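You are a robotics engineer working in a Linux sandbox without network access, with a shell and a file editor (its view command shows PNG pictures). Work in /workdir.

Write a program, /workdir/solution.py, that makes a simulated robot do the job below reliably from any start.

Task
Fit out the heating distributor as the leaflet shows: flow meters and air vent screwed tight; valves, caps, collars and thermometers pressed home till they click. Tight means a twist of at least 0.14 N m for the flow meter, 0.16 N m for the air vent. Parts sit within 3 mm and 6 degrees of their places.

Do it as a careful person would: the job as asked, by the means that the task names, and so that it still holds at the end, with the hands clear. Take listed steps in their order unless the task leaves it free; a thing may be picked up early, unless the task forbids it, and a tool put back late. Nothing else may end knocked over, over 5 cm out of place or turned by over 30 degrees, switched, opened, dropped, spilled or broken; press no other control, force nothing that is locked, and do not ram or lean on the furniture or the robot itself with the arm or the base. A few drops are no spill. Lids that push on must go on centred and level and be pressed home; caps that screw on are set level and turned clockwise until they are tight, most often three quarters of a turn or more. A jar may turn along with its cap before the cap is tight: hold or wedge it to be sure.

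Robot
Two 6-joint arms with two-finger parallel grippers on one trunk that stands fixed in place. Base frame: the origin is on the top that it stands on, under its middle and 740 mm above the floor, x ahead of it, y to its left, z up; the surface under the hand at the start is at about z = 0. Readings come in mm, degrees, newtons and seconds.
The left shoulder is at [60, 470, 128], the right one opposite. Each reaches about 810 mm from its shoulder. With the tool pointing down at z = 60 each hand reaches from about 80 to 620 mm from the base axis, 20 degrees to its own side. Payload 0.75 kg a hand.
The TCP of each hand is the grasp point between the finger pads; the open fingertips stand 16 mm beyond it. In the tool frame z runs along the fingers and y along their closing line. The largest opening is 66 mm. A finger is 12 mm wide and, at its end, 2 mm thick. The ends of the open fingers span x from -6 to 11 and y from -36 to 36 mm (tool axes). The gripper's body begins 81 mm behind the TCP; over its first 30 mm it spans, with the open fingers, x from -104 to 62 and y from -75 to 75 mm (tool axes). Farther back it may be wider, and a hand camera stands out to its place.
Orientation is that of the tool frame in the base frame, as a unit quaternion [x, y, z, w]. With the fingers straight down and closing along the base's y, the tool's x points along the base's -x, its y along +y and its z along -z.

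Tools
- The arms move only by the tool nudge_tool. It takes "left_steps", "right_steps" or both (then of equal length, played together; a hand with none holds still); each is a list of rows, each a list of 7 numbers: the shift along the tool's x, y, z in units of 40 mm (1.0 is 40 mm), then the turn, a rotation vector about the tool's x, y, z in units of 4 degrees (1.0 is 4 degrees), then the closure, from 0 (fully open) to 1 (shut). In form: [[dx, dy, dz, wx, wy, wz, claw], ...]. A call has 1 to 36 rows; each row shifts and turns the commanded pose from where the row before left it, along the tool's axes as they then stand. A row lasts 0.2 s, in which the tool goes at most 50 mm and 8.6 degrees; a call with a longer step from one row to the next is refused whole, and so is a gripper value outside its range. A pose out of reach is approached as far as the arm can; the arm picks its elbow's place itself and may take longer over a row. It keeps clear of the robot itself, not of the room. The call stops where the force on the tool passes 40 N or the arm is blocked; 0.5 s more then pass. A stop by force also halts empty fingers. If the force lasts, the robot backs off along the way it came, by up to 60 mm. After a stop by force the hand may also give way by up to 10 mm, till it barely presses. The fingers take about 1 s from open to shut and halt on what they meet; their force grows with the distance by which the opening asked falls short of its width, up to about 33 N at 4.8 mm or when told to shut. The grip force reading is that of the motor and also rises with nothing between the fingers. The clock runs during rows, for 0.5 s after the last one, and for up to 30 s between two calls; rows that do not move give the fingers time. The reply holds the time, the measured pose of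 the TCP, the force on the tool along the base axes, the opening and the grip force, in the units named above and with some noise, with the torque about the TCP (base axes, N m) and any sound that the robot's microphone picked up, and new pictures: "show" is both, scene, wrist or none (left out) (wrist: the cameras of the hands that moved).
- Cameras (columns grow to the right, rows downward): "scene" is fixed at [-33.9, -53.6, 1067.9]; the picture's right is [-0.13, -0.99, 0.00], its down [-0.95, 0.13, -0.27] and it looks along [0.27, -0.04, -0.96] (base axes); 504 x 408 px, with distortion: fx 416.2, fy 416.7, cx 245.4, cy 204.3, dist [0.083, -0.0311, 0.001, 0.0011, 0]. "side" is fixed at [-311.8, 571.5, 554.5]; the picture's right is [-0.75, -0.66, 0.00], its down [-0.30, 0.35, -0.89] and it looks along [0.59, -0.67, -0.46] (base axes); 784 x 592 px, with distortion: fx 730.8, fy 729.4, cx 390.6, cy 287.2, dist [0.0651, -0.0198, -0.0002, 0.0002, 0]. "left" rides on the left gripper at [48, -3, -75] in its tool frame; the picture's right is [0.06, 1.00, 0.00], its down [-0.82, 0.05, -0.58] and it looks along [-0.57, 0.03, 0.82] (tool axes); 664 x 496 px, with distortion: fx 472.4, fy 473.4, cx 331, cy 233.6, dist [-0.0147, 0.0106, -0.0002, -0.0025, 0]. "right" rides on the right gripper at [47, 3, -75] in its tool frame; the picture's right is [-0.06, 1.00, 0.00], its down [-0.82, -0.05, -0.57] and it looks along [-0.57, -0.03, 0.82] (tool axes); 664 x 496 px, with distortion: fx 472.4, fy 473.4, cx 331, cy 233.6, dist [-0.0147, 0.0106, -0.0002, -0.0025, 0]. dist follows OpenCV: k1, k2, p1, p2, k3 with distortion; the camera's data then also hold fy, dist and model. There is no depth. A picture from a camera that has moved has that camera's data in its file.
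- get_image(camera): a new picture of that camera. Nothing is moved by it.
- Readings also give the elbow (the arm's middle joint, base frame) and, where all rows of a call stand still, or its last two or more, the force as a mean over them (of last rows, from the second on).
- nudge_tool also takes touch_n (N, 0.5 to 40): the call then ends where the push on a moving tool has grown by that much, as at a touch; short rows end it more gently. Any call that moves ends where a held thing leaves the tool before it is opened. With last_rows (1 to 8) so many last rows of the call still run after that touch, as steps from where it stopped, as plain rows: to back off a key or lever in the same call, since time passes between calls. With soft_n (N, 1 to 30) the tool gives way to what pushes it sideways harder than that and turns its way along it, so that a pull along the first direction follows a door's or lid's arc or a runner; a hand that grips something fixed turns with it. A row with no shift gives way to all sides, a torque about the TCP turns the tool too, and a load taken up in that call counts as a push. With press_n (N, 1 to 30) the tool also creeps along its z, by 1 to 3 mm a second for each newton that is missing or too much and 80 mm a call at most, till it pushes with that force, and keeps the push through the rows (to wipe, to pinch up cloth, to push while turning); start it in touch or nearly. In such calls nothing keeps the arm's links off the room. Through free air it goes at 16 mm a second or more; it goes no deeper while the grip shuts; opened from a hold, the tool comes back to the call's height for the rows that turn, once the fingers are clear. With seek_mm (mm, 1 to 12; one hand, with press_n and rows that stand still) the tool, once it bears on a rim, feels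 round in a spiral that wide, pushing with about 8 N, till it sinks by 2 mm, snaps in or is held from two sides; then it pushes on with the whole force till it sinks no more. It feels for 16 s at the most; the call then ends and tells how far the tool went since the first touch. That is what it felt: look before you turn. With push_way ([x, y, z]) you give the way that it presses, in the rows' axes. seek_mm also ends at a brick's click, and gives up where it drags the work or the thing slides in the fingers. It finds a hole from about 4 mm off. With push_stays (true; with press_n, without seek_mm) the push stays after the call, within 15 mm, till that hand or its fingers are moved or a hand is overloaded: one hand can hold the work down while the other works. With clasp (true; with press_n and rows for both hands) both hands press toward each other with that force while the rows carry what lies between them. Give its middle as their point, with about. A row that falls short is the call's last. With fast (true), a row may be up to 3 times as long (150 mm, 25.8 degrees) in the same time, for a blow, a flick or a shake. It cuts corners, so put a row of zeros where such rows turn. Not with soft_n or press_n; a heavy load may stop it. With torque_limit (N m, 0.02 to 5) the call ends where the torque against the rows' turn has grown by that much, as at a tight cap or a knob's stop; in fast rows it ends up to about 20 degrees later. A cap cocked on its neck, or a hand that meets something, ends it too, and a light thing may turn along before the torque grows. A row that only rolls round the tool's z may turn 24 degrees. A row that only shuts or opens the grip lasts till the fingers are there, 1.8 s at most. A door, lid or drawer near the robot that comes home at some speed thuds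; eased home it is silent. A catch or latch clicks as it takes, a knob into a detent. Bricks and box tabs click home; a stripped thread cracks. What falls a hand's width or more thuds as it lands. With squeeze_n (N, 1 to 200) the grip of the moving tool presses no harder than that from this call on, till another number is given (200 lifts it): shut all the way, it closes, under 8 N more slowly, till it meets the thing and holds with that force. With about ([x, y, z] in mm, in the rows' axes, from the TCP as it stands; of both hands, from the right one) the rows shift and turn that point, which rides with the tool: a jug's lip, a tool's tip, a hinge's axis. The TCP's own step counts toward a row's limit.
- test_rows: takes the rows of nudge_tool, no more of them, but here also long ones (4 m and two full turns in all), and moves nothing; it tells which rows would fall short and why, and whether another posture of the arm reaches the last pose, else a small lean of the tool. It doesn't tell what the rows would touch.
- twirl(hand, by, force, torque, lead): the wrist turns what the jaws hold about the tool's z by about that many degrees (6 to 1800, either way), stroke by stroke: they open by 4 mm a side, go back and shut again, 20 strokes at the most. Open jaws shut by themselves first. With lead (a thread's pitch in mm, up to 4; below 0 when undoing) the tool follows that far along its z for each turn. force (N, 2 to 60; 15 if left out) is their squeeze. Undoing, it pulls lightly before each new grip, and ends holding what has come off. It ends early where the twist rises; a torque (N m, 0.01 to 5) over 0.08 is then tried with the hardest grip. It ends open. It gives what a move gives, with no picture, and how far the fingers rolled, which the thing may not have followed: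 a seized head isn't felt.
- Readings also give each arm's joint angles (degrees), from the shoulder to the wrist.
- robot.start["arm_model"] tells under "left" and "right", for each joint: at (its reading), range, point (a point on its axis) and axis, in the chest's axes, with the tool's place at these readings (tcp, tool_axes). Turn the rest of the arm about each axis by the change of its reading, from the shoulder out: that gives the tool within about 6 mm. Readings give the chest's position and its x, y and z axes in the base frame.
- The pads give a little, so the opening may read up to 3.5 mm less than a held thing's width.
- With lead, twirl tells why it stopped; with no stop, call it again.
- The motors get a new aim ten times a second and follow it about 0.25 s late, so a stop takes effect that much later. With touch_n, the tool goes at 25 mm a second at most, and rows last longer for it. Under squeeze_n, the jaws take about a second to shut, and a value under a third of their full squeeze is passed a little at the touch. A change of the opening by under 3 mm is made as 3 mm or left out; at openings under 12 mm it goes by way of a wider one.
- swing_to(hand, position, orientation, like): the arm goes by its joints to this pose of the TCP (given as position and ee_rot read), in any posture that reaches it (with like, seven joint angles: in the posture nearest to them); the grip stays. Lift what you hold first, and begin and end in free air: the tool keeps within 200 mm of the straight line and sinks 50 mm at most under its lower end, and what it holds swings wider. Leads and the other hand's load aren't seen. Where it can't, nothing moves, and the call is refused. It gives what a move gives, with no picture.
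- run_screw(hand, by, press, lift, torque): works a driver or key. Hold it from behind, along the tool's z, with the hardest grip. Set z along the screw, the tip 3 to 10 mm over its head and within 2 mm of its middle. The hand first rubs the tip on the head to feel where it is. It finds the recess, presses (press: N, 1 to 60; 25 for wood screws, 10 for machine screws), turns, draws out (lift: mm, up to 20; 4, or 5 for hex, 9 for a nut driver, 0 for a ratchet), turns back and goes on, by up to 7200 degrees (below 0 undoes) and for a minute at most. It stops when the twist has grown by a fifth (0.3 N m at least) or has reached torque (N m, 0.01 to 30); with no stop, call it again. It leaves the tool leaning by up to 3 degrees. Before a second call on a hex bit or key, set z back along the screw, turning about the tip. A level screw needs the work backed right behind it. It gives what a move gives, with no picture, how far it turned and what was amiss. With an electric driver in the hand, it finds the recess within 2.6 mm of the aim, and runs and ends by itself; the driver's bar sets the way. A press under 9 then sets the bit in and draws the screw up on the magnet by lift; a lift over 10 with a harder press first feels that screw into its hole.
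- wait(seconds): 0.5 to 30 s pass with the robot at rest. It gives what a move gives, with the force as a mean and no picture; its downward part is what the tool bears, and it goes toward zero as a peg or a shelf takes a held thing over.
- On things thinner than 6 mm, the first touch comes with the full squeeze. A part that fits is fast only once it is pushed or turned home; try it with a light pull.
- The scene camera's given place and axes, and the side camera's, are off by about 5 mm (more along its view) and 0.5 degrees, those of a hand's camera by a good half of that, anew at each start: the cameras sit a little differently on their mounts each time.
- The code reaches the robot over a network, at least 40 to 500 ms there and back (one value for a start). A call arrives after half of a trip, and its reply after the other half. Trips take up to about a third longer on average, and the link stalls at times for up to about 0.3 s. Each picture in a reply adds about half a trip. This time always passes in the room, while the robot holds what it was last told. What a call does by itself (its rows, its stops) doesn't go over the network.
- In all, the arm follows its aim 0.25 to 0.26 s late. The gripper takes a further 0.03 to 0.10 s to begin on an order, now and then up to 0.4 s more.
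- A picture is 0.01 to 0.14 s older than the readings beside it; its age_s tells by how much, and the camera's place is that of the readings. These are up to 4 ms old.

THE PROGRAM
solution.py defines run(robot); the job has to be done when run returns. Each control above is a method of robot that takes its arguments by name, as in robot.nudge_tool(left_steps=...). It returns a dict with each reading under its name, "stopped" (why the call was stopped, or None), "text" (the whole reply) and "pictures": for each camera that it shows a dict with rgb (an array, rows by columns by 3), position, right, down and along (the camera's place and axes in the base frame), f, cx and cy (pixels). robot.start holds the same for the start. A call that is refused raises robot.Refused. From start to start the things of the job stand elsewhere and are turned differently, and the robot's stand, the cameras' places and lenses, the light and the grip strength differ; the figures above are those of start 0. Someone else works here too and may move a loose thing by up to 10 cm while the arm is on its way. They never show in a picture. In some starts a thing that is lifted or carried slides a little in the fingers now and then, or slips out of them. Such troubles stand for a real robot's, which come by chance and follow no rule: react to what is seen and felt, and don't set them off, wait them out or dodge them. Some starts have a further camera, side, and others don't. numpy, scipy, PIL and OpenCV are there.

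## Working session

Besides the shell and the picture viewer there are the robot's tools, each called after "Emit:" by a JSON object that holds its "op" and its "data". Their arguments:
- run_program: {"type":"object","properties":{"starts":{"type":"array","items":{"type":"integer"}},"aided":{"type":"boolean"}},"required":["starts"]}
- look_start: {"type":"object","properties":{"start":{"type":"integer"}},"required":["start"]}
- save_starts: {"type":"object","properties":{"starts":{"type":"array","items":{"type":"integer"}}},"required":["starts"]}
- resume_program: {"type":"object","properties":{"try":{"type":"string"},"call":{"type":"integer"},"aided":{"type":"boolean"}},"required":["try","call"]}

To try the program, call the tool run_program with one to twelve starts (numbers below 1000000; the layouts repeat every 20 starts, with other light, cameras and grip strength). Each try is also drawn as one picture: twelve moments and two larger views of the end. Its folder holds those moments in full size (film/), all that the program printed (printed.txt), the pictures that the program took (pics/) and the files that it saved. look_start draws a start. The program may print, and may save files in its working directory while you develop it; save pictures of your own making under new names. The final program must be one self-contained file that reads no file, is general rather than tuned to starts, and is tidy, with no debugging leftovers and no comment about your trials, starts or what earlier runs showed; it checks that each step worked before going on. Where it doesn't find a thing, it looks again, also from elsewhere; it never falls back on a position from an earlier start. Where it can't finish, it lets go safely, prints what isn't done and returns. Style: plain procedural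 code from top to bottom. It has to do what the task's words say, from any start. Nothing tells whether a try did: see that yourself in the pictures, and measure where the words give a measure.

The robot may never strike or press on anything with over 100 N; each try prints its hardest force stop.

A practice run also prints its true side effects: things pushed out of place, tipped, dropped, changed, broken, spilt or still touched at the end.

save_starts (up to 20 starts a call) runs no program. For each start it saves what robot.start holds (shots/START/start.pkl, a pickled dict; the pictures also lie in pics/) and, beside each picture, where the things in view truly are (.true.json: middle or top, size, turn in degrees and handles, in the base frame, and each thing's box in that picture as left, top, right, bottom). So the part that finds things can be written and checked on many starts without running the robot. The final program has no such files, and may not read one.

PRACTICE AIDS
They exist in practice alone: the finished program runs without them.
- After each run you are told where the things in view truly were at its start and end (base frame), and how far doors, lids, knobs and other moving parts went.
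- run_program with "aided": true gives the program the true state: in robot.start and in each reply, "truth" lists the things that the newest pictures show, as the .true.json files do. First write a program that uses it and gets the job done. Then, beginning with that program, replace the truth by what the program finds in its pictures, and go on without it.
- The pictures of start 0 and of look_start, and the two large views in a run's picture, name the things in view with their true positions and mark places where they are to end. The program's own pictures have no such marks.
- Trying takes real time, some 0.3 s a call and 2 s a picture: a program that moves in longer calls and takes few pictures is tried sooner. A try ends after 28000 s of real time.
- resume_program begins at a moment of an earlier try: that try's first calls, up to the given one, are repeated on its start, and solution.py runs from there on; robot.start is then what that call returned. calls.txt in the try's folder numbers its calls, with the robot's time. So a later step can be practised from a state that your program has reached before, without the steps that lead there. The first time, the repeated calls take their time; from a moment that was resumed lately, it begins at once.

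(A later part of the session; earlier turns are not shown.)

```bash
cd /workdir; cat src/i_plan.py src/j_hands.py
```

```text
# ---------------------------------------------------------------- seats and grasps

PAD = np.array([4.0, 0, 9.0])        # the middle of the finger pads, in the tool frame
TIP = np.array([4.5, 0, 17])         # the middle between the fingertips
TIPS = FINGER_POINTS[FINGER_POINTS[:, 2] > -10]
STATIONS = {"flow meter": (37, 46, 55), "valve insert": (7,)}       # other heights at which a lying part can be lifted


def seat(kind, x, y, mouth, rest, home, twist=None, shoulder=None, straddle=3):
    """A part's place on the distributor. Its foot enters at the height mouth, is let go at rest and ends at home.
    It is screwed tight with a twist, or else pressed on its shoulder with the fingertips straddle apart."""
    return Record(shape=kind, x=x, y=y, mouth=mouth, rest=rest, home=home, twist=twist, shoulder=shoulder,
                  straddle=straddle, foot=None, done=False, turned=0, presses=0, clicks=0)


def leaflet():
    """The seats, step by step as the leaflet numbers them."""
    return [[seat(FLOW_METER, FLOW_BAR, y, 84, 79.5, 74, twist=0.14) for y in CIRCUITS],
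            [seat(AIR_VENT, FLOW_BAR, VENT_END, 84, 78.5, 74.5, twist=0.16)],
            [seat(COLLAR, FLOW_BAR, y, 136, 92, 90, shoulder=12, straddle=22) for y in CIRCUITS],
            [seat(VALVE, RETURN_BAR, y, 90, 74, 72, shoulder=28, straddle=10) for y in CIRCUITS],
            [seat(CAP, RETURN_BAR, y, 106, 87, 85.5, shoulder=27) for y in CIRCUITS],
            [seat(RED_THERMOMETER, FLOW_BAR, WELL_END, 94, 79, 74.5, shoulder=33)],
            [seat(BLUE_THERMOMETER, RETURN_BAR, WELL_END, 94, 79, 74.5, shoulder=33)]]


def over(world, place, height):
    return apply(world.distributor.pose, (place.x, place.y, height - MIDDLE))


def seated(world, place, foot, spin=0):
    """The pose of a part over its seat, with its foot at that height."""
    return world.distributor.pose @ pose((place.x, place.y, foot + place.shape.half - MIDDLE), (0, 0, spin))


def assembly(world, without=None):
    """The distributor's shape with the parts that are in their seats."""
    body = DISTRIBUTOR
    for place in sum(world.steps, []):
        if place.foot is not None and place is not without:
            body = joined(body, place.shape, (place.x, place.y, place.foot + place.shape.half - MIDDLE))
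    return body


def note_foot(world, place, foot):
    place.foot = foot
    world.distributor.shape = assembly(world)


def grasp(kind, lean, station=None):
    """The hand in a part's frame, leaning by that much from the part's axis; on its grip, or at a station along it."""
    hand = hand_pose((0, 0, 0), 0, lean) @ pose(-PAD)
    if abs(lean) > 70:
        return raised(hand, kind.grip.mean() if station is None else station - kind.half)
    return raised(hand, kind.grip[0] + 1 - apply(hand, TIPS)[:, 2].min())


def stands(item):
    return abs(item.pose[2, 2]) > 0.97


def gripping(world, item, grip):
    """The hand that takes a resting thing with a grip, and the thing's pose in that hand."""
    middle, axis = item.pose[:3, 3], item.pose[:3, 2]
    frame = leaning(middle, 0, 180 * (axis[2] < 0)) if stands(item) else leaning(middle, bearing(axis), angle_between(axis, UP))
    frame = frame @ pose(turn=(0, 0, grip.spin))
    hand = frame @ grasp(item.shape.bare, grip.lean, grip.station)
    lowest = apply(hand, both_sides(TIPS, grip.gap))[:, 2].min()
    hand = raised(hand, max(grip.lift, floor_at(world, middle) + 1.3 - lowest))
    return hand, inverse(hand) @ frame


def cheapest(offers, room, enough=4.0):
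    """Of offers (cost first), the one that is cheapest once a lack of room is counted in; or None."""
    best = None
    for offer in sorted((offer for offer in offers if np.isfinite(offer[0])), key=lambda offer: offer[0]):
        if best and offer[0] >= best[0]:
            break
        spare = room(*offer[1:])
        cost = offer[0] + 4 * (1 - min(spare, enough) / enough) ** 2
        if spare > 0 and (best is None or cost < best[0]):
            best = (cost, *offer[1:])
    return best


def room_to_grip(world, hand, gap, item=None):
    """The room to spare beside the open fingers on their way in; the fingertips may come close to the floor."""
    room = np.inf
    for back in (0, 12, 30):
        if room > 0:
            room = min(room, clearance(world, along(hand, -back), gap, spared=[item], floor=-4) + back / 10 + world.leeway)
    return room


def plan_taking(world, arm, item, lean, spins=None, station=None, lift=0):
    """How best to take a thing with this lean: (cost, grip) or None."""
    kind, offers = item.shape.bare, []
    width = kind.width if station is None else 2 * kind.solids[kind.solids[:, 2] < station - kind.half][-1, 4]
    for spin in spins or (range(0, 360, 15) if stands(item) else [half + roll for half in (0, 180) for roll in range(-24, 25, 12)]):
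        grip = Record(lean=lean, spin=spin, station=station, lift=lift, width=width, gap=width + 14)
        hand, in_hand = gripping(world, item, grip)
        shallow = length((inverse(in_hand) - grasp(kind, lean, station))[:3, 3])
        if hand[2, 2] < -0.55 and shallow < 5:
            cost = strain(arm, hand) + (shallow / 3) ** 2 + (0 if stands(item) else abs((spin + 90) % 180 - 90) / 8)
            cost += sum(5 * np.exp(-(length(difference(hand, failed)) / 30) ** 2) for failed in world.failed_grips)
            offers += [(cost + tight, Record(**{**vars(grip), "gap": width + spare})) for spare, tight in ((14, 0), (7, 1), (4, 3))]
    return cheapest(offers, lambda grip: room_to_grip(world, gripping(world, item, grip)[0], grip.gap, item))


def plan_setting(world, arm, place, in_hand, wanted=None):
    """The turn at which a part, held as in_hand, is best set into its seat: (cost, spin) or None."""
    held = thing(place.shape, in_hand)

    def hand(foot, spin):
        return seated(world, place, foot, spin) @ inverse(in_hand)

    def room(spin):
        spare = clearance(world, hand(place.rest, spin), place.shape.width + 9)
        return spare if spare < 0 else min(spare, clearance(world, hand(place.mouth + 12, spin), place.shape.width, held) - 2)

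    return cheapest([(strain(arm, hand(place.mouth + 12, spin)) + 0.1 * strain(arm, hand(place.rest, spin))
                      + (0 if wanted in (None, spin) else 2), spin) for spin in range(0, 360, 10)], room)


def plan_move(world, item, places):
    """How best to bring a loose part to one of some seats in one go, or None."""
    best = None
    for lean, arm in product(sorted(range(-65, 66, 5), key=abs), world.arms):
        slant = (lean / 35) ** 2
        taking = (best is None or slant < best.cost) and plan_taking(world, arm, item, lean)
        for place in places if taking and (best is None or slant + taking[0] < best.cost) else ():
            setting = plan_setting(world, arm, place, inverse(grasp(place.shape, lean)))
            if setting and item.shape.nest is STEM_NEST:        # a dial keeps facing the robot
                skew = bearing(world.trays[place.shape.tray][:3, 0])
                taking = plan_taking(world, arm, item, lean, [setting[1] + skew]) or taking
            if setting and (best is None or slant + taking[0] + setting[0] < best.cost):
                best = Record(cost=slant + taking[0] + setting[0], item=item, arm=arm, grip=taking[1], place=place,
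                              spin=setting[1])
    return best


def plan_pickup(world, item):
    """How best to take a thing only to put it down elsewhere or another way round, or None."""
    ways = [(((abs(lean) - 90) / 35) ** 2, lean, None, 0) for lean in range(-135, 136, 15)]
    ways += [(cost + 2 * (lift > 0), lean, station, lift) for lean, lift in product((90, -90, 105, -105, 75, -75), (0, 4.5))
             for cost, station in [(0, None)] + [(2, station) for station in STATIONS.get(item.shape.name, ())]]
    best = None
    for (cost, lean, station, lift), arm in product(sorted(ways, key=lambda way: way[0]), world.arms):
        taking = (best is None or cost < best.cost) and plan_taking(world, arm, item, lean, None, station, lift)
        if taking and (best is None or cost + taking[0] < best.cost):
            best = Record(cost=cost + taking[0], item=item, arm=arm, grip=taking[1], place=None)
    return best


def plan_laying(world, arm):
    """The pose on or before a tray at which the held part is best put down, so that it is easy to take again; or None."""
    kind, offers = arm.held.shape, []
    rests = [rest for rest in RESTS if rest[0] is kind]
    rests = [rest for rest in rests if rest[1] == 0] + [rest for rest in rests if 0 < rest[1] < 120][:1]
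    for (_, tilt, height, *_), turn, spin in product(rests, range(-150, 181, 30), (0, 180)):
        at = leaning((0, 0, 0), turn, tilt) @ pose(turn=(0, 0, spin))
        if (at @ inverse(arm.held.pose))[2, 2] > -0.55:
            continue
        for x, y in product([-170, *range(-90, 91, 15)], range(-105, 106, 15)):
            middle = apply(world.trays[arm.side], (x, y, height))
            middle[2] += floor_at(world, middle)
            at = leaning(middle, bearing(arm.shoulder - middle) + turn, tilt)
            again = at @ pose(turn=(0, 0, 180)) @ grasp(kind, 0 if tilt == 0 else -45 if abs(turn) < 70 else -90)
            at = at @ pose(turn=(0, 0, spin))
            hand = at @ inverse(arm.held.pose)
            cost = strain(arm, hand) + min(strain(arm, again), 5) + (tilt > 0) * (1 + min((turn / 60) ** 2, 3) + 6 * (abs(turn) > 70)) + 2 * (x < -90)
            offers.append((cost + 0.3 * RANDOM.random(), at, hand, again))

    def room(at, *hands):
        spare = distance_to_room(world, rim_points(thing(kind, at), 5), floor=-20).min() - 4
        for hand in hands:
            spare = spare if spare < 0 else min(spare, room_to_grip(world, hand, kind.width + 14))
        return spare

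    best = cheapest(offers, room, 8)


# ---------------------------------------------------------------- taking and setting

HOVER = 25          # how far over its seat's mouth a part is held for the last look


def sight_held(view, others=()):
    """Measure how the part lies in the fingers. The answer is the part as it stands in the room."""
    arm = view.arm
    hand = tool(arm, view.q)
    item = thing(arm.held.shape, hand @ arm.held.pose)
    if not refit(view, item, list(others), spread_of((4, 0.4, 4), (1, 8, 1), hand), 14):
        raise Setback("the part does not lie in the fingers as it should")
    arm.held.pose = inverse(hand) @ item.pose
    return item


def track_distributor(world, view, others):
    """Follow the distributor, which may have slid on the bench. False if too little of it shows."""
    if len(visible_edges(view, camera(view), world.distributor, others)[0]) < 70:
        return False
    for slack in (1, 3):
        model = thing(world.distributor.shape, world.distributor.pose)
        refit(view, model, others, spread_of((2.5 * slack, 2.5 * slack, 0.2), (0.03, 0.03, 0.8 * slack)), 3)
        if model.quality > 0.35:
            world.distributor.pose = pose((*model.pose[:2, 3], MIDDLE), (0, 0, bearing(model.pose[:3, 0])))
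            return True
    return False


def view_seat(robot, world, arm, place, turn):
    """A clear picture of a seat and of the distributor round it."""
    view = view_from(robot, world, arm, over(world, place, MIDDLE), 190, turn)
    if not track_distributor(world, view, [thing(arm.held.shape, tool(arm) @ arm.held.pose)] if arm.held else []):
        raise Setback("the distributor is not where it was")
    return view


def holds(arm):
    return arm.held is not None and arm.claw == 1 and arm.held.width - 5 < arm.gap < arm.held.shape.width + 2


def take(robot, world, plan):
    """Look at a loose part from close by, close the fingers on it and lift it."""
    arm, item, grip, kind = plan.arm, plan.item, plan.grip, plan.item.shape.bare
    open_to(arm, WIDEST)
    hand = gripping(world, item, grip)[0]
    world.failed_grips.append(hand)
    view = arrive(robot, world, arm, along(hand, -55), hand)
    if not refit(view, item, neighbours(world, item), resting_spread(item), 10):
        raise Setback(f"the {kind.name} is not where it was")
    hand, in_hand = gripping(world, item, grip)
    if room_to_grip(world, hand, grip.gap, item) < -1.5:
        raise Setback(f"no room for the fingers beside the {kind.name}")
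    open_to(arm, grip.gap)
    glide(robot, arm, along(hand, -20))
    glide(robot, arm, hand, 5)
    arm.held = thing(kind, inverse(tool(arm)) @ hand @ in_hand)
    arm.held.pose[1, 3], arm.held.width, arm.held.by_grip = 0, grip.width, grip.station is None
    forget(world, item)
    set_gap(robot, arm, 0, squeeze_n=200 if arm.held.by_grip else 12)
    if holds(arm):
        glide(robot, arm, raised(tool(arm), 32))
    if not holds(arm):
        raise Setback(f"the fingers did not get the {kind.name}")
    world.failed_grips, world.leeway = [], 0


def let_go(robot, world, arm):
    """Open the fingers a little, without strain in the arm, and draw them back."""
    relax(robot, arm)
    set_gap(robot, arm, arm.held.shape.width + 9, squeeze_n=200)
    arm.held = None
    hand = tool(arm)
    glide(robot, arm, raised(along(hand, -15), 20), 6)


def lay_down(robot, world, arm):
    """Put the held part on a free spot of the tray."""
    at = plan_laying(world, arm)
    if at is None:
        raise Setback("no room to put the part down")
    hand = at @ inverse(arm.held.pose)
    part = sight_held(arrive(robot, world, arm, raised(hand, 40), hand))
    hand = at @ inverse(arm.held.pose)
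    fingertips = apply(hand, both_sides(TIPS, arm.gap))[:, 2].min()
    glide(robot, arm, raised(hand, max(0.5, floor_at(world, at[:3, 3]) + 1 - fingertips)), 5, free=False)
    world.things.append(thing(part.shape, at))
    world.lay_downs += 1
    let_go(robot, world, arm)


def foot_of(world, arm, place):
    """Where the held part's foot is: sideways from its seat's axis, and its height."""
    part = inverse(world.distributor.pose) @ tool(arm) @ arm.held.pose
    return apply(part, (0, 0, -place.shape.half)) - (place.x, place.y, -MIDDLE)


def line_up(robot, world, arm, place, spin):
    """Hold the part over its seat and measure both, till they agree with the plan. The answer is the spin."""
    tracked = False
    for _ in range(5):
        setting = plan_setting(world, arm, place, arm.held.pose, spin)
        if setting is None:
            lay_down(robot, world, arm)
            raise Setback("the part could not be set as it was held")
        spin = setting[1]
        planned = seated(world, place, place.mouth + HOVER, spin) @ inverse(arm.held.pose)
        view = arrive(robot, world, arm, planned, raised(planned, -HOVER))
        tracked = track_distributor(world, view, [sight_held(view)]) or tracked
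        change = difference(planned, seated(world, place, place.mouth + HOVER, spin) @ inverse(arm.held.pose))
        if not tracked:
            tracked = bool(view_seat(robot, world, arm, place, 0))
        elif length(change[:3]) < 5 and length(change[3:]) < 4:
            return spin
    raise Setback("the part does not keep still in the fingers")


def swaying(arm, path, radius):
    """A path with a widening spiral laid over it. The shoulder is left out, so that it keeps its push."""
    links = np.array(frames(arm, path[0]))
    rates = np.cross(links[np.arange(6), :3, AXES.argmax(1)], links[-1, :3, 3] - links[:, :3, 3])
    rates[1] = 0
    turns = rates @ np.linalg.inv(rates.T @ rates + 900 * np.eye(3))
    radii = np.r_[np.linspace(0.3, 1, len(path) - 2), 0, 0] * radius
    return [q + r * turns @ (np.cos(row), np.sin(row), 0) for row, (q, r) in enumerate(zip(path, radii))]


def lower(robot, world, arm, place, spin):
    """Lower the part into its seat by stages, so that it bears only lightly on what stops it.
    At the mouth, and wherever it sticks, the hand works it in with small circles."""
    def line(start, end, pace):
        start, end = (seated(world, place, foot, spin) @ inverse(arm.held.pose) for foot in (start, end))
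        return straight_line(arm, start, end, pace)

    unhindered(follow(robot, arm, line(place.mouth + HOVER - 4, place.mouth + 4, 4)))
    foot, radius = foot_of(world, arm, place)[2], 2
    while foot > place.rest + 1.5 and radius < 5.5:
        goal = max(min(foot, place.mouth + 2) - 7, place.rest - 3)
        path = swaying(arm, line(foot, goal, (foot - goal) / 22), radius) if radius else line(foot, goal, 1.5)
        unhindered(follow(robot, arm, path, free=False))
        before, foot = foot, foot_of(world, arm, place)[2]
        radius = 0 if foot < min(goal + 2.5, before - 2) else max(radius + 1, 2)


def is_down(robot, world, arm, place):
    """Whether the held part stands well inside its seat. A picture tells if it has slid or turned in the fingers."""
    view = look(robot, arm)
    part = thing(place.shape, tool(arm) @ arm.held.pose)
    if refit(view, part, [world.distributor], spread_of((2.5, 0.4, 2.5), (1, 4, 1), tool(arm)), 8) and part.quality > 0.4:
        arm.held.pose = inverse(tool(arm)) @ part.pose
    tilt = angle_between((tool(arm) @ arm.held.pose)[:3, 2], UP)
    return tilt < 5 and foot_of(world, arm, place)[2] < place.rest + max(2.5, 0.4 * (place.mouth - place.rest))


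def clicks(world):
    return sum(arm.clicks for arm in world.arms)


def set_in(robot, world, arm, place, spin):
    """Put the held part into its seat and let it go."""
    place.turned, place.clicks = 0, clicks(world)
    for _ in range(4):
        spin = line_up(robot, world, arm, place, spin)
        lower(robot, world, arm, place, spin)
        if is_down(robot, world, arm, place) or clicks(world) > place.clicks:
            note_foot(world, place, place.rest)
            world.lay_downs = 0
            let_go(robot, world, arm)
            return
        relax(robot, arm)
        glide(robot, arm, raised(tool(arm), place.mouth + 12 - foot_of(world, arm, place)[2]), 5)
    lay_down(robot, world, arm)
    raise Setback("the part did not go into its seat")
```

```bash
cd /workdir; cat src/k_fasten.py src/m_job.py; cat h2.py; cat tr.sh
```

```text
# ---------------------------------------------------------------- screwing and pressing

STROKE_PACE = 15        # degrees a row
THREAD = 1080           # degrees from a part's first thread to its last
TIGHT_MARGIN = 0.17     # N m beyond the twist that is asked for: the wrist's own friction shows in the reading
ROCKING = np.radians([0, 0, 0, 0.6, 0.5, 3])


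def sight_seated(world, view, place):
    """Whether a picture shows a part standing in its seat; and the part, if it shows there or close by."""
    part = thing(place.shape, seated(world, place, place.foot))
    clear = refit(view, part, [thing(assembly(world, without=place), world.distributor.pose)], spread_of((1, 1, 2), 2))
    off = difference(seated(world, place, place.foot), part.pose)
    there = part.quality + 0.3 * part.colour > 0.45 and length(off[:2]) < 3 and length(off[3:5]) < 7 and off[2] > -5
    if there and off[2] > 2 and not place.twist:
        note_foot(world, place, place.foot + off[2])
    return there, part if clear else None


def check_seat(robot, world, arm, place):
    """Make sure, from several sides if need be, that a part stands in its seat."""
    for turn in (0, 60, -60):
        there, part = sight_seated(world, view_seat(robot, world, arm, place, turn), place)
        if there:
            return
    note_foot(world, place, None)
    if part:
        world.things.append(part)
    raise Setback(f"the {place.shape.name} is not in its seat")


def come_down(robot, world, arm, place, hand, gap):
    """Look at a seated part from above, then lower the fingers to just over the pose that hand() gives.
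    The shoulder does nearly all of it, so that no other joint has to turn round against its friction."""
    def arrive_above():
        return arrive(robot, world, arm, tool(arm, dipped(arm, readings_for(arm, hand()), -45)), hand())

    open_to(arm, WIDEST)
    view = arrive_above()
    if not (track_distributor(world, view, []) and sight_seated(world, view, place)[0]):
        check_seat(robot, world, arm, place)
        track_distributor(world, arrive_above(), [])
    q = readings_for(arm, hand())
    open_to(arm, gap)
    unhindered(follow(robot, arm, joint_line(arm, arm.q, dipped(arm, q, -25), 6)))
    unhindered(follow(robot, arm, joint_line(arm, arm.q, dipped(arm, q, -6), 6)))


def tip_height(arm):
    return apply(tool(arm), TIP)[2]


def grip_height(place):
    """The height at which the fingertips hold a part's grip from its first turn to its last."""
    return place.home + place.shape.half + place.shape.grip[0] + 5.5


def keep_height(robot, arm, height):
    """Bring the fingertips near a height, from above."""
    if tip_height(arm) < height - 2.5:
        dip(robot, arm, tip_height(arm) - height - 4, 3)
    if tip_height(arm) > height + 1.5:
        dip(robot, arm, tip_height(arm) - height, 3)


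def screwing_hand(world, arm, place, roll):
    """The upright hand round a part's grip, with its last joint at that angle."""
    q = readings_for(arm, hand_pose(over(world, place, grip_height(place) + TIP[2]), 0))
    return tool(arm, np.r_[q[:5], np.radians(roll)])


def free_rolls(world, arm, place, gap):
    """The longest sweep of the last joint in which the open fingers stay clear of the neighbours."""
    best, first = (0, 0), None
    for roll in range(-150, 151, 10):
        if clearance(world, raised(screwing_hand(world, arm, place, roll), -1), gap) > 1:
            first = roll if first is None else first
            best = max(best, (first, roll), key=lambda sweep: sweep[1] - sweep[0])
        else:
            first = None
    return best


def roll_by(robot, arm, angle, pace, **options):
    rows = int(np.ceil(abs(angle) / pace))
    arm.aim = arm.aim + np.eye(6)[5] * np.radians(angle)
    return send(robot, arm, [(0, 0, 0, 0, 0, angle / rows)] * rows + [(0,) * 6], **options)


def is_tight(robot, arm, place):
    """Turn on slowly and tell whether the twist rises to what is needed."""
    for _ in range(7):
        unhindered(roll_by(robot, arm, 2.5, 1.3))
        if arm.twist > place.twist + TIGHT_MARGIN:
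            return True
    return False


def stroke(robot, arm, place, last):
    """Grip a part and turn it till the last joint is near that angle. True if it came tight."""
    set_gap(robot, arm, 0, squeeze_n=200)
    if abs(arm.gap + 1.4 - place.shape.width) > 1.5:
        raise Setback(f"the fingers did not get the {place.shape.name}")
    before = np.degrees(arm.q[5])
    stopped = roll_by(robot, arm, last - 18 - before, STROKE_PACE, torque_limit=0.15)["stopped"]
    tight = bool(stopped) and is_tight(robot, arm, place)
    place.turned += np.degrees(arm.q[5]) - before
    return tight


def screw(robot, world, place):
    """Turn a part clockwise, stroke by stroke, till it is tight."""
    gap = place.shape.width + 8
    arm = min(world.arms, key=lambda arm: length(over(world, place, 100) - arm.shoulder))
    first, last = free_rolls(world, arm, place, gap)
    if last - first < 50:
        raise Setback("no room to turn the part")
    come_down(robot, world, arm, place, lambda: screwing_hand(world, arm, place, first), gap)
    for _ in range(int(2 * THREAD / (last - first - 18))):
        keep_height(robot, arm, grip_height(place))
        tight = stroke(robot, arm, place, last)
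        note_foot(world, place, np.interp(place.turned, (0, THREAD), (place.rest, place.home)))
        set_gap(robot, arm, gap)
        if tight:
            break
        unhindered(roll_by(robot, arm, first - np.degrees(arm.q[5]), 23))
    dip(robot, arm, -55, 9)
    if not tight or place.turned < 0.7 * THREAD:
        raise Setback(f"the {place.shape.name} did not screw home")
    place.done = True
    note_foot(world, place, place.home)


def fingertip(tilt):
    """The point between the fingertips that is lowest when the hand is tilted that way, in the tool frame."""
    return TIP + (5.75 * np.sign(tilt), 0, 0)


def pressing_hand(world, place, foot, yaw, tilt):
    """The hand with its fingertips on the shoulder of a part whose foot is at that height."""
    return hand_pose(over(world, place, foot + place.shoulder), yaw, tilt) @ pose(-fingertip(tilt))


def push(robot, arm, q, tip, force):
    """Command the joints so far beyond the readings q that the tip, held up there, presses straight down.
    The wrist rocks a little meanwhile, which frees a part that is cocked in its bore."""
    links = np.array(frames(arm, q))
    torques = force * leverage(links, apply(links[-1], tip))
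    arm.sense = np.sign(torques) * (0, 1, 1, 0, 0, 0)
    aim = q + lead(arm, q) + COMPLIANCE * torques
    shares = ((0.4, 0), (0.8, 1), (1, 1), (1, -1), (1, -1), (1, 0))
    return steer(robot, arm, [arm.aim + share * (aim - arm.aim) + rock * ROCKING for share, rock in shares])


def plan_pressing(world, place):
    """The arm, and the turn and tilt of its hand, for pressing a part. The hand leans only in the arm's own
    plane, where the wrist is stiff."""
    def room(arm, yaw, tilt):
        return clearance(world, pressing_hand(world, place, place.foot + 1, yaw, tilt), place.straddle) + 2.5

    offers = []
    for arm in world.arms:
        outward = bearing(over(world, place, 0) - arm.shoulder)
        ways = [(outward + turn, 0) for turn in range(0, 360, 15)]
        ways += [way for lean in (10, 17) for way in ((outward, lean), (outward + 180, -lean))]
        offers += [(strain(arm, pressing_hand(world, place, place.foot, *way)) + (way[1] / 30) ** 2
                    + (0.3 + place.presses) * RANDOM.random(), arm, *way) for way in ways]
    best = cheapest(offers, room, 3)
    if best is None:
        raise Setback("no room to press the part")
    return best[1:]


def press(robot, world, place):
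    """Push a part down with the fingertips, harder and harder, till it clicks."""
    def left_to_go():
        return apply(tool(arm), fingertip(tilt))[2] - place.home - place.shoulder

    arm, yaw, tilt = plan_pressing(world, place)
    come_down(robot, world, arm, place, lambda: pressing_hand(world, place, place.foot, yaw, tilt), place.straddle)
    q = dipped(arm, arm.q, left_to_go())
    for force in range(5, 40, 4):
        stopped = push(robot, arm, q, fingertip(tilt), force)["stopped"]
        if stopped or clicks(world) > place.clicks or left_to_go() < -5:
            break
    missed = left_to_go() < -5
    relax(robot, arm)
    dip(robot, arm, -50, 9)
    place.presses += 1
    place.done = clicks(world) > place.clicks
    if place.done:
        note_foot(world, place, place.home)
    elif missed or place.presses % 4 == 0:
        check_seat(robot, world, arm, place)
        raise Setback(f"the {place.shape.name} did not click")


# ---------------------------------------------------------------- the job

def choose(world, places):
    """What to take for one of these empty seats. Parts that lie come first, while there is most room on the
    distributor. One that cannot go there at once is turned round, and a thing that is in its way is moved."""
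    def best(plans):
        return min(filter(None, plans), key=lambda plan: plan.cost + (0 if plan.place else 6 + 4 * world.lay_downs), default=None)

    items = loose(world, places[0].shape)
    for group in ([item for item in items if not stands(item)], [item for item in items if stands(item)]):
        plan = best(plan_move(world, item, places) for item in group)
        if plan is None or (plan.cost > 6 and not stands(plan.item)):
            plan = best([plan] + [plan_pickup(world, item) for item in group])
        if plan:
            return plan
    return best(plan_pickup(world, other) for item in items for other in neighbours(world, item)
                if other.shape.name != "nest" and not other.shape.nest and thing_distance(other, rim_points(item)).min() < 20)


def find_plan(robot, world, places):
    """Choose what to take, look at it and at what is round it, and choose again with that in mind."""
    looked = []
    for _ in range(5):
        search_for(robot, world, places[0].shape)
        for world.leeway in (0, 2, 4):
            plan = choose(world, places)
            if plan:
                break
        else:
            break
        point = plan.item.pose[:3, 3]
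        if any(length(point - spot) < 40 for spot in looked):
            return plan
        looked.append(point)
        survey_spot(robot, world, plan.arm, point, 200)
    raise Setback(f"no way to take the {places[0].shape.name}")


def advance(robot, world, step):
    """Do the next thing that a step of the leaflet needs."""
    unfastened = [place for place in step if place.foot is not None and not place.done]
    empty = [place for place in step if place.foot is None]
    holding = [arm for arm in world.arms if arm.held]
    if holding:
        arm = holding[0]
        settings = [(plan_setting(world, arm, place, arm.held.pose), place) for place in empty
                    if place.shape is arm.held.shape and arm.held.by_grip]
        settings = [(*setting, place) for setting, place in settings if setting]
        if settings:
            _, spin, place = min(settings, key=lambda setting: setting[0])
            set_in(robot, world, arm, place, spin)
        else:
            lay_down(robot, world, arm)
    elif unfastened:
        (screw if unfastened[0].twist else press)(robot, world, unfastened[0])
    else:
        plan = find_plan(robot, world, empty)
        take(robot, world, plan)
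        if plan.place:
            set_in(robot, world, plan.arm, plan.place, plan.spin)
        else:
            lay_down(robot, world, plan.arm)


def back_off(robot, world):
    """Bring a hand that is down among the things straight up, empty unless it has a proper hold."""
    for arm in world.arms:
        if not arm.parked:
            relax(robot, arm)
            if not holds(arm):
                arm.held = None
                set_gap(robot, arm, min(arm.gap + 9, WIDEST) if arm.claw == 1 else arm.gap)
            rise = min(70, 190 - tool(arm)[2, 3])
            if rise > 0:
                follow(robot, arm, straight_line(arm, tool(arm), raised(tool(arm), rise), 6))


def take_stock(robot, world, kind):
    """After a setback, see where the distributor and the loose parts now are."""
    back_off(robot, world)
    arm = min(world.arms, key=lambda arm: (arm.held is not None, arm.side != kind.tray))
    open_to(arm, WIDEST)
    view, found = find_distributor(robot, world, arm)
    world.distributor.pose = pose((*found.pose[:2, 3], MIDDLE), (0, 0, bearing(found.pose[:3, 0])))
    survey(world, view)
    if arm.side == kind.tray:
        survey_tray(robot, world, arm)


def get_ready(robot, world):
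    for attempt in range(3):
        try:
            for arm in world.arms:
                park(robot, world, arm)
            calibrate_arms(robot, world)
            world.middle = world.distributor.pose[1, 3]
            world.trays = {arm.side: pose((332, world.middle + 315 * np.sign(arm.shoulder[1]), 0)) for arm in world.arms}
            for arm in world.arms[::-1]:
                survey_tray(robot, world, arm)
            return
        except (Setback, robot.Refused) as trouble:
            print("Setback:", trouble)
            back_off(robot, world)
    raise Failure("the arms could not be calibrated")


def do_step(robot, world, step):
    """Work at a step of the leaflet till all its parts are home."""
    in_doubt = False
    setbacks = 0
    for _ in range(16 + 9 * len(step)):
        try:
            if in_doubt:
                take_stock(robot, world, step[0].shape)
                in_doubt = False
            if all(place.done for place in step):
                return
            advance(robot, world, step)
        except (Setback, robot.Refused) as trouble:
            print("Setback:", trouble)
            in_doubt, setbacks = True, setbacks + 1
            if setbacks > 5:
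                break
    raise Failure(f"the {step[0].shape.name} could not be fitted")


def withdraw(robot, world):
    """Put down what is still held and take the hands away."""
    back_off(robot, world)
    for arm in world.arms:
        try:
            if arm.held:
                lay_down(robot, world, arm)
            park(robot, world, arm)
        except (Setback, robot.Refused) as trouble:
            print("Setback:", trouble)


def make_world(robot):
    return Record(arms=[make_arm(robot, side) for side in ("left", "right")], sightings=[], things=[], trays={}, middle=0,
                  distributor=thing(DISTRIBUTOR, pose((305, 0, MIDDLE))), steps=leaflet(), failed_grips=[], leeway=0, lay_downs=0)


def run(robot):
    world = make_world(robot)
    try:
        get_ready(robot, world)
        for step in world.steps:
            do_step(robot, world, step)
    except Failure as failure:
        print("Stopped:", failure)
    withdraw(robot, world)
    left = [place.shape.name for place in sum(world.steps, []) if not place.done]
    print("Not done: " + ", ".join(left) if left else "The distributor is fitted out.")


# ---- dev harness
import pickle, time, os, traceback, copy
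np.set_printoptions(suppress=True, linewidth=220, precision=1, formatter={'float': lambda x: f'{x:.1f}'})
SHOTS, CALLS, MARKS, STATE = [], [], {}, Record(tag='', world=None, truth=[], base=0, log=[], now=0, arms=[])
_print = print


def note(*words):
    STATE.log.append(f'[{STATE.base + len(CALLS)} {STATE.now:.0f}s] ' + ' '.join(map(str, words)))


def print(*words):
    note('!!', *words)
    _print(f'[{STATE.base + len(CALLS)}]', *[str(w)[:150] for w in words])


class Logged:
    def __init__(self, robot):
        self.robot, self.start, self.Refused = robot, robot.start, robot.Refused

    def __getattr__(self, name):
        method = getattr(self.robot, name)

        def call(**args):
            t = time.time()
            reply = method(**args)
            CALLS.append(dict(name=name, args=args, wall=time.time() - t, tag=STATE.tag, at=t, aims=[a.aim.copy() for a in STATE.world.arms],
                              reply={k: v for k, v in reply.items() if k not in ('pictures', 'text')}))
            STATE.now = reply.get('time_s', STATE.now)
            if reply.get('truth'):
                STATE.truth = reply['truth']
            if reply.get('stopped') or reply.get('heard'):
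                note('   *', reply.get('heard'), (reply.get('stopped') or '')[:130])
            return reply
        return call


_make_view = make_view


def make_view(arm, pic):
    SHOTS.append(dict(side=arm.side, q=arm.q, gap=arm.gap, pic={**pic, 'rgb': None}, tag=STATE.tag, call=STATE.base + len(CALLS),
                      world=pickle.dumps(Record(**{**vars(STATE.world), 'sightings': []})), truth=STATE.truth))
    return _make_view(arm, pic)


def relink(world):
    kinds = [r[0] for r in RESTS] + [r[0].bare for r in RESTS] + [METER_NEST, VENT_NEST, VALVE_NEST, STEM_NEST]
    def same(s):
        return min((k for k in kinds if k.name == s.name and (k.nest is None) == (s.nest is None)), key=lambda k: abs(k.half - s.half) + abs(k.solids[0, 4] - s.solids[0, 4]))
    for t in world.things + [a.held for a in world.arms if a.held]:
        t.shape = same(t.shape)
    fresh = leaflet()
    for new, old in zip(sum(fresh, []), sum(world.steps, [])):
        vars(new).update({k: v for k, v in vars(old).items() if k in ('foot', 'done', 'turned', 'clicks', 'presses')})
    world.steps = fresh
    vars(world).setdefault('failed_grips', []); vars(world).setdefault('leeway', 0); vars(world).setdefault('lay_downs', 0)
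    world.distributor.shape = assembly(world)
    return world


def ax(T):
    return np.r_[T[:3, 3], bearing(T[:3, 2]), angle_between(T[:3, 2], UP)]


def true_near(T):
    near = [t for t in STATE.truth if 'centre' in t and t['name'] != 'heating distributor']
    t = min(near, key=lambda t: length(np.array(t['centre']) - T[:3, 3])) if near else None
    return t and f"true {t['name'][:7]} {t['centre']} {t['tilt']}" or ''


def traced(name, report, before=None):
    plain = globals()[name]
    def call(*args, **kw):
        if before:
            before(*args, **kw)
        try:
            out = plain(*args, **kw)
        except Exception as e:
            note(' ', name, 'raised', repr(e)[:100])
            raise
        text = report(out, *args, **kw)
        if text is not None:
            note(' ', name, text)
        return out
    globals()[name] = call


def mark(robot, world, step):
    STATE.tag = f'{step[0].shape.name}'
    MARKS[STATE.base + len(CALLS)] = pickle.dumps(world)
    note('## mark', STATE.base + len(CALLS), STATE.tag)


def listing(world):
    return '\n      '.join(f'{t.shape.name:17s}{"n" if t.shape.nest else " "} {ax(t.pose)} q{getattr(t, "quality", 0):.2f} c{getattr(t, "colour", 0):.2f}' for t in sorted(world.things, key=lambda t: (t.pose[1, 3] > 0, t.shape.name)))


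traced('advance', lambda *a: None, mark)
traced('sight_fingers', lambda f, v: f'{v.arm.side} q {f.quality:.2f}')
traced('sight_distributor', lambda f, w, v, g, s: f'{difference(w.distributor.pose, f.pose)} q {f.quality:.2f}')
traced('calibrate', lambda m, w: f'misfit {m:.2f}')
traced('calibrate_arms', lambda m, r, w: f'{difference(pose(), w.distributor.pose)}\n   {w.arms[0].errors}\n   {w.arms[1].errors}')
traced('survey_tray', lambda m, r, w, arm, *a: f'{arm.side} {difference(pose(), w.trays[arm.side])[[0, 1, 5]]}' + '\n      ' + listing(Record(things=[t for t in w.things if (t.pose[1, 3] > w.middle) == (arm.side == 'left')])))
traced('refit', lambda ok, v, it, o, sp, tries=6: None if tries == 3 and it.shape.name != 'distributor' else f'{it.shape.name} {ax(it.pose) if it.shape.name != "distributor" else difference(pose(), it.pose)[[0, 1, 5]]} q {it.quality:.2f} c {it.colour:.2f} {true_near(it.pose) if it.shape.name != "distributor" else ""}')
traced('sight_held', lambda it, v, *a: f'{ax(v.arm.held.pose)}')
traced('choose', lambda p, w, places: p and f'{p.item.shape.name} {ax(p.item.pose)} cost {p.cost:.1f} {p.arm.side} {vars(p.grip)} -> {p.place and (p.place.y, p.spin)}' or 'None')
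traced('take', lambda f, r, w, plan: f'gap {plan.arm.gap} held {ax(plan.arm.held.pose)}')
traced('plan_laying', lambda at, *a: 'None' if at is None else ax(at))
traced('is_down', lambda ok, r, w, arm, place: f'{place.shape.name} {ok} foot {foot_of(w, arm, place)} rest {place.rest} q {np.degrees(arm.q).round()} {true_near(tool(arm) @ arm.held.pose)}')
traced('foot_of', lambda f, w, arm, place, q=None: None if q is not None else f'{f} F {CALLS[-1]["reply"][arm.side + "_contact_force"]}')
traced('sight_seated', lambda o, w, v, place: f'{o[0]} foot {place.foot:.1f}')
traced('track_distributor', lambda ok, w, v, o: None if ok else 'False')
traced('swaying', lambda p, arm, path, r: f'{r}')
traced('free_rolls', lambda s, w, arm, *a: f'{arm.side} {s}')
traced('roll_by', lambda r, rb, arm, angle, *a, **k: None if angle < 0 else f'{angle:.0f} -> q {np.degrees(arm.q).round()} at {tool(arm)[:3, 3]} twist {arm.twist:.2f} gap {arm.gap}')
traced('relax', lambda r, rb, arm: None, lambda rb, arm: note('  relax from', along(tool(arm), 17)[:3, 3], 'F', CALLS and CALLS[-1]['reply'][arm.side + '_contact_force']))

_make_world, _get_ready, _run = make_world, get_ready, run


def make_world(robot):
    STATE.world = _make_world(robot)
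    if robot.start['time_s'] > 0:
        folder, STATE.base = open('/workdir/resume.txt').read().split()
        STATE.base = int(STATE.base)
        STATE.world = relink(pickle.loads(pickle.load(open(f'/workdir/runs/{folder}/marks.pkl', 'rb'))[STATE.base]))
    return STATE.world


def get_ready(robot, world):
    if not STATE.base:
        _get_ready(robot, world)


def run(robot):
    robot, began = Logged(robot), time.time()
    try:
        globals().get('experiment', _run)(robot)
    except Exception:
        note(traceback.format_exc())
        traceback.print_exc()
    _print(f'calls {len(CALLS)} sim {STATE.now:.0f} wall {time.time() - began:.0f} cpu {time.process_time():.0f}')
    open('trace.txt', 'w').write('\n'.join(STATE.log) + '\n')
    pickle.dump((robot.start, SHOTS), open('log.pkl', 'wb'))
    pickle.dump(CALLS, open('calls.pkl', 'wb'))
    pickle.dump(MARKS, open('marks.pkl', 'wb'))


traced('push', lambda r, rb, arm, q, tip, force, *a: f'{force} -> tip {apply(tool(arm), tip)} tilt {angle_between(-tool(arm)[:3, 2], UP):.1f} F {r[arm.side + "_contact_force"]}')
traced('come_down', lambda q, rb, w, arm, place, *a: f'{arm.side} err {difference(tool(arm, q), tool(arm))} q {np.degrees(arm.q).round()}')
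#!/bin/sh
# tr.sh run [from-call [to-call]] : the trace without the chatter
f=$(ls -d /workdir/runs/$1*|head -1)/trace.txt
grep -v "sight_fingers\|sight_distributor\|calibrate misfit\|foot_of" $f | awk -v a=${2:-0} -v b=${3:-99999} '/^\[/{n=substr($1,2)+0} n>=a&&n<=b' | sed 's/  */ /g' | cut -c1-${W:-190}
```

```bash
cd /workdir; ls runs | tail -12; ./tr.sh 020_start14 335 400 | head -90
```

```text
019_start10
019_start12
019_start13
019_start5
019_start8
019_start9
020_start14
020_start15
020_start16
020_start17
020_start18
020_start19
[335 1151s] refit collar [337.5 47.6 97.7 -111.5 1.8] q 0.54 c 0.98 true locking [334.0, 41.0, 98.0] 1
[335 1151s] is_down collar True foot [0.3 1.2 91.7] rest 92 q [57.0 41.0 64.0 15.0 51.0 -32.0] true locking [334.0, 41.0, 98.0] 1
[335 1151s] relax from [338.7 55.4 98.3] F [3.7, 4.0, 7.6]
[338 1157s] ## mark 338 collar
[341 1176s] refit distributor [299.2 -9.5 1.8] q 0.53 c 0.86 
[341 1176s] refit collar [337.1 47.8 97.4 68.4 0.1] q 0.68 c 0.97 true locking [334.0, 41.0, 98.0] 0
[341 1176s] sight_seated True foot 92.0
[343 1182s] come_down left err [0.0 0.0 0.0 0.0 0.0 0.0] q [-58.0 31.0 72.0 -1.0 57.0 -5.0]
[344 1184s] push 5 -> tip [337.5 46.9 102.8] tilt 17.1 F [-1.1, 2.1, 8.2]
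[345 1186s] push 9 -> tip [337.1 47.4 102.5] tilt 16.9 F [0.3, 1.0, 11.9]
[346 1188s] push 13 -> tip [337.4 48.4 102.3] tilt 16.7 F [3.7, -5.5, 16.3]
[347 1190s] * snap 
[347 1190s] push 17 -> tip [336.4 49.5 101.4] tilt 16.3 F [6.2, -9.6, 21.7]
[347 1190s] relax from [341.9 41.3 104.3] F [6.2, -9.6, 21.7]
[349 1194s] ## mark 349 valve insert
[349 1194s] choose valve insert [225.6 221.3 15.7 -71.8 81.3] cost 2.0 left {'lean': 90, 'spin': -12, 'station': None, 'lift': 0, 'width': np.float64(22.9), 'gap': np.float64(36.9)} -> None
[350 1201s] choose valve insert [225.9 220.6 15.7 -71.8 81.2] cost 2.1 left {'lean': 90, 'spin': -12, 'station': None, 'lift': 0, 'width': np.float64(22.9), 'gap': np.float64(36.9)} -> None
[351 1210s] refit valve insert [225.7 220.9 15.6 -72.0 81.2] q 0.64 c 0.81 true valve i [227.0, 217.0, 15.0] 81
[355 1218s] take gap 23.8 held [10.5 0.0 9.1 179.8 90.1]
[355 1218s] plan_laying [362.1 374.2 16.0 132.4 81.0]
[357 1231s] refit valve insert [359.3 372.8 65.3 132.3 84.3] q 0.22 c 0.52 true valve i [364.0, 364.0, 59.0] 84
[357 1231s] sight_held raised Setback('the part does not lie in the fingers as it should')
[357 1231s] advance raised Setback('the part does not lie in the fingers as it should')
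[357 1231s] !! Setback: the part does not lie in the fingers as it should
[357 1231s] relax from [351.9 380.9 51.9] F [2.7, -1.2, 5.3]
[361 1250s] ## mark 361 valve insert
[364 1277s] refit valve insert [255.6 46.2 132.2 -41.6 5.3] q 0.24 c 0.63 true valve i [252.0, 42.0, 131.0] 13
[364 1277s] sight_held raised Setback('the part does not lie in the fingers as it should')
[364 1277s] advance raised Setback('the part does not lie in the fingers as it should')
[364 1277s] !! Setback: the part does not lie in the fingers as it should
[364 1277s] relax from [262.0 41.5 143.5] F [-0.4, -2.1, 4.6]
[369 1299s] ## mark 369 valve insert
[372 1328s] refit valve insert [257.4 45.0 131.1 -122.8 1.0] q 0.25 c 0.60 true valve i [255.0, 41.0, 131.0] 12
[372 1328s] sight_held raised Setback('the part does not lie in the fingers as it should')
[372 1328s] advance raised Setback('the part does not lie in the fingers as it should')
[372 1328s] !! Setback: the part does not lie in the fingers as it should
[372 1328s] relax from [264.6 40.0 142.7] F [-0.8, -2.6, 6.5]
[377 1350s] ## mark 377 valve insert
[380 1376s] refit valve insert [256.6 44.5 133.6 -55.5 2.7] q 0.26 c 0.58 true valve i [253.0, 40.0, 133.0] 11
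[380 1376s] sight_held raised Setback('the part does not lie in the fingers as it should')
[380 1376s] advance raised Setback('the part does not lie in the fingers as it should')
[380 1376s] !! Setback: the part does not lie in the fingers as it should
[380 1376s] relax from [263.0 40.1 145.1] F [-0.8, -3.1, 4.7]
[385 1398s] ## mark 385 valve insert
[388 1426s] refit valve insert [256.7 43.4 132.7 -61.6 2.5] q 0.26 c 0.58 true valve i [254.0, 39.0, 132.0] 11
[388 1426s] sight_held raised Setback('the part does not lie in the fingers as it should')
[388 1426s] advance raised Setback('the part does not lie in the fingers as it should')
[388 1426s] !! Setback: the part does not lie in the fingers as it should
[388 1426s] relax from [263.1 39.0 144.2] F [-1.5, -3.8, 5.3]
[393 1448s] ## mark 393 valve insert
[396 1476s] refit valve insert [254.4 45.1 131.7 -51.6 2.9] q 0.26 c 0.62 true valve i [251.0, 41.0, 131.0] 10
[396 1476s] sight_held raised Setback('the part does not lie in the fingers as it should')
[396 1476s] advance raised Setback('the part does not lie in the fingers as it should')
[396 1476s] !! Setback: the part does not lie in the fingers as it should
[396 1476s] !! Stopped: the valve insert could not be fitted
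[396 1476s] relax from [260.7 40.8 143.1] F [-0.1, -3.7, 5.2]
[398 1481s] plan_laying [271.5 330.4 16.0 86.6 81.0]
[399 1489s] refit valve insert [268.2 324.8 60.4 84.8 106.9] q 0.27 c 0.67 true valve i [272.0, 321.0, 59.0] 84
[399 1489s] sight_held raised Setback('the part does not lie in the fingers as it should')
[399 1489s] !! Setback: the part does not lie in the fingers as it should
[399 1489s] !! Not done: valve insert, valve insert, valve insert, cap, cap, cap, red thermometer, blue thermometer
```

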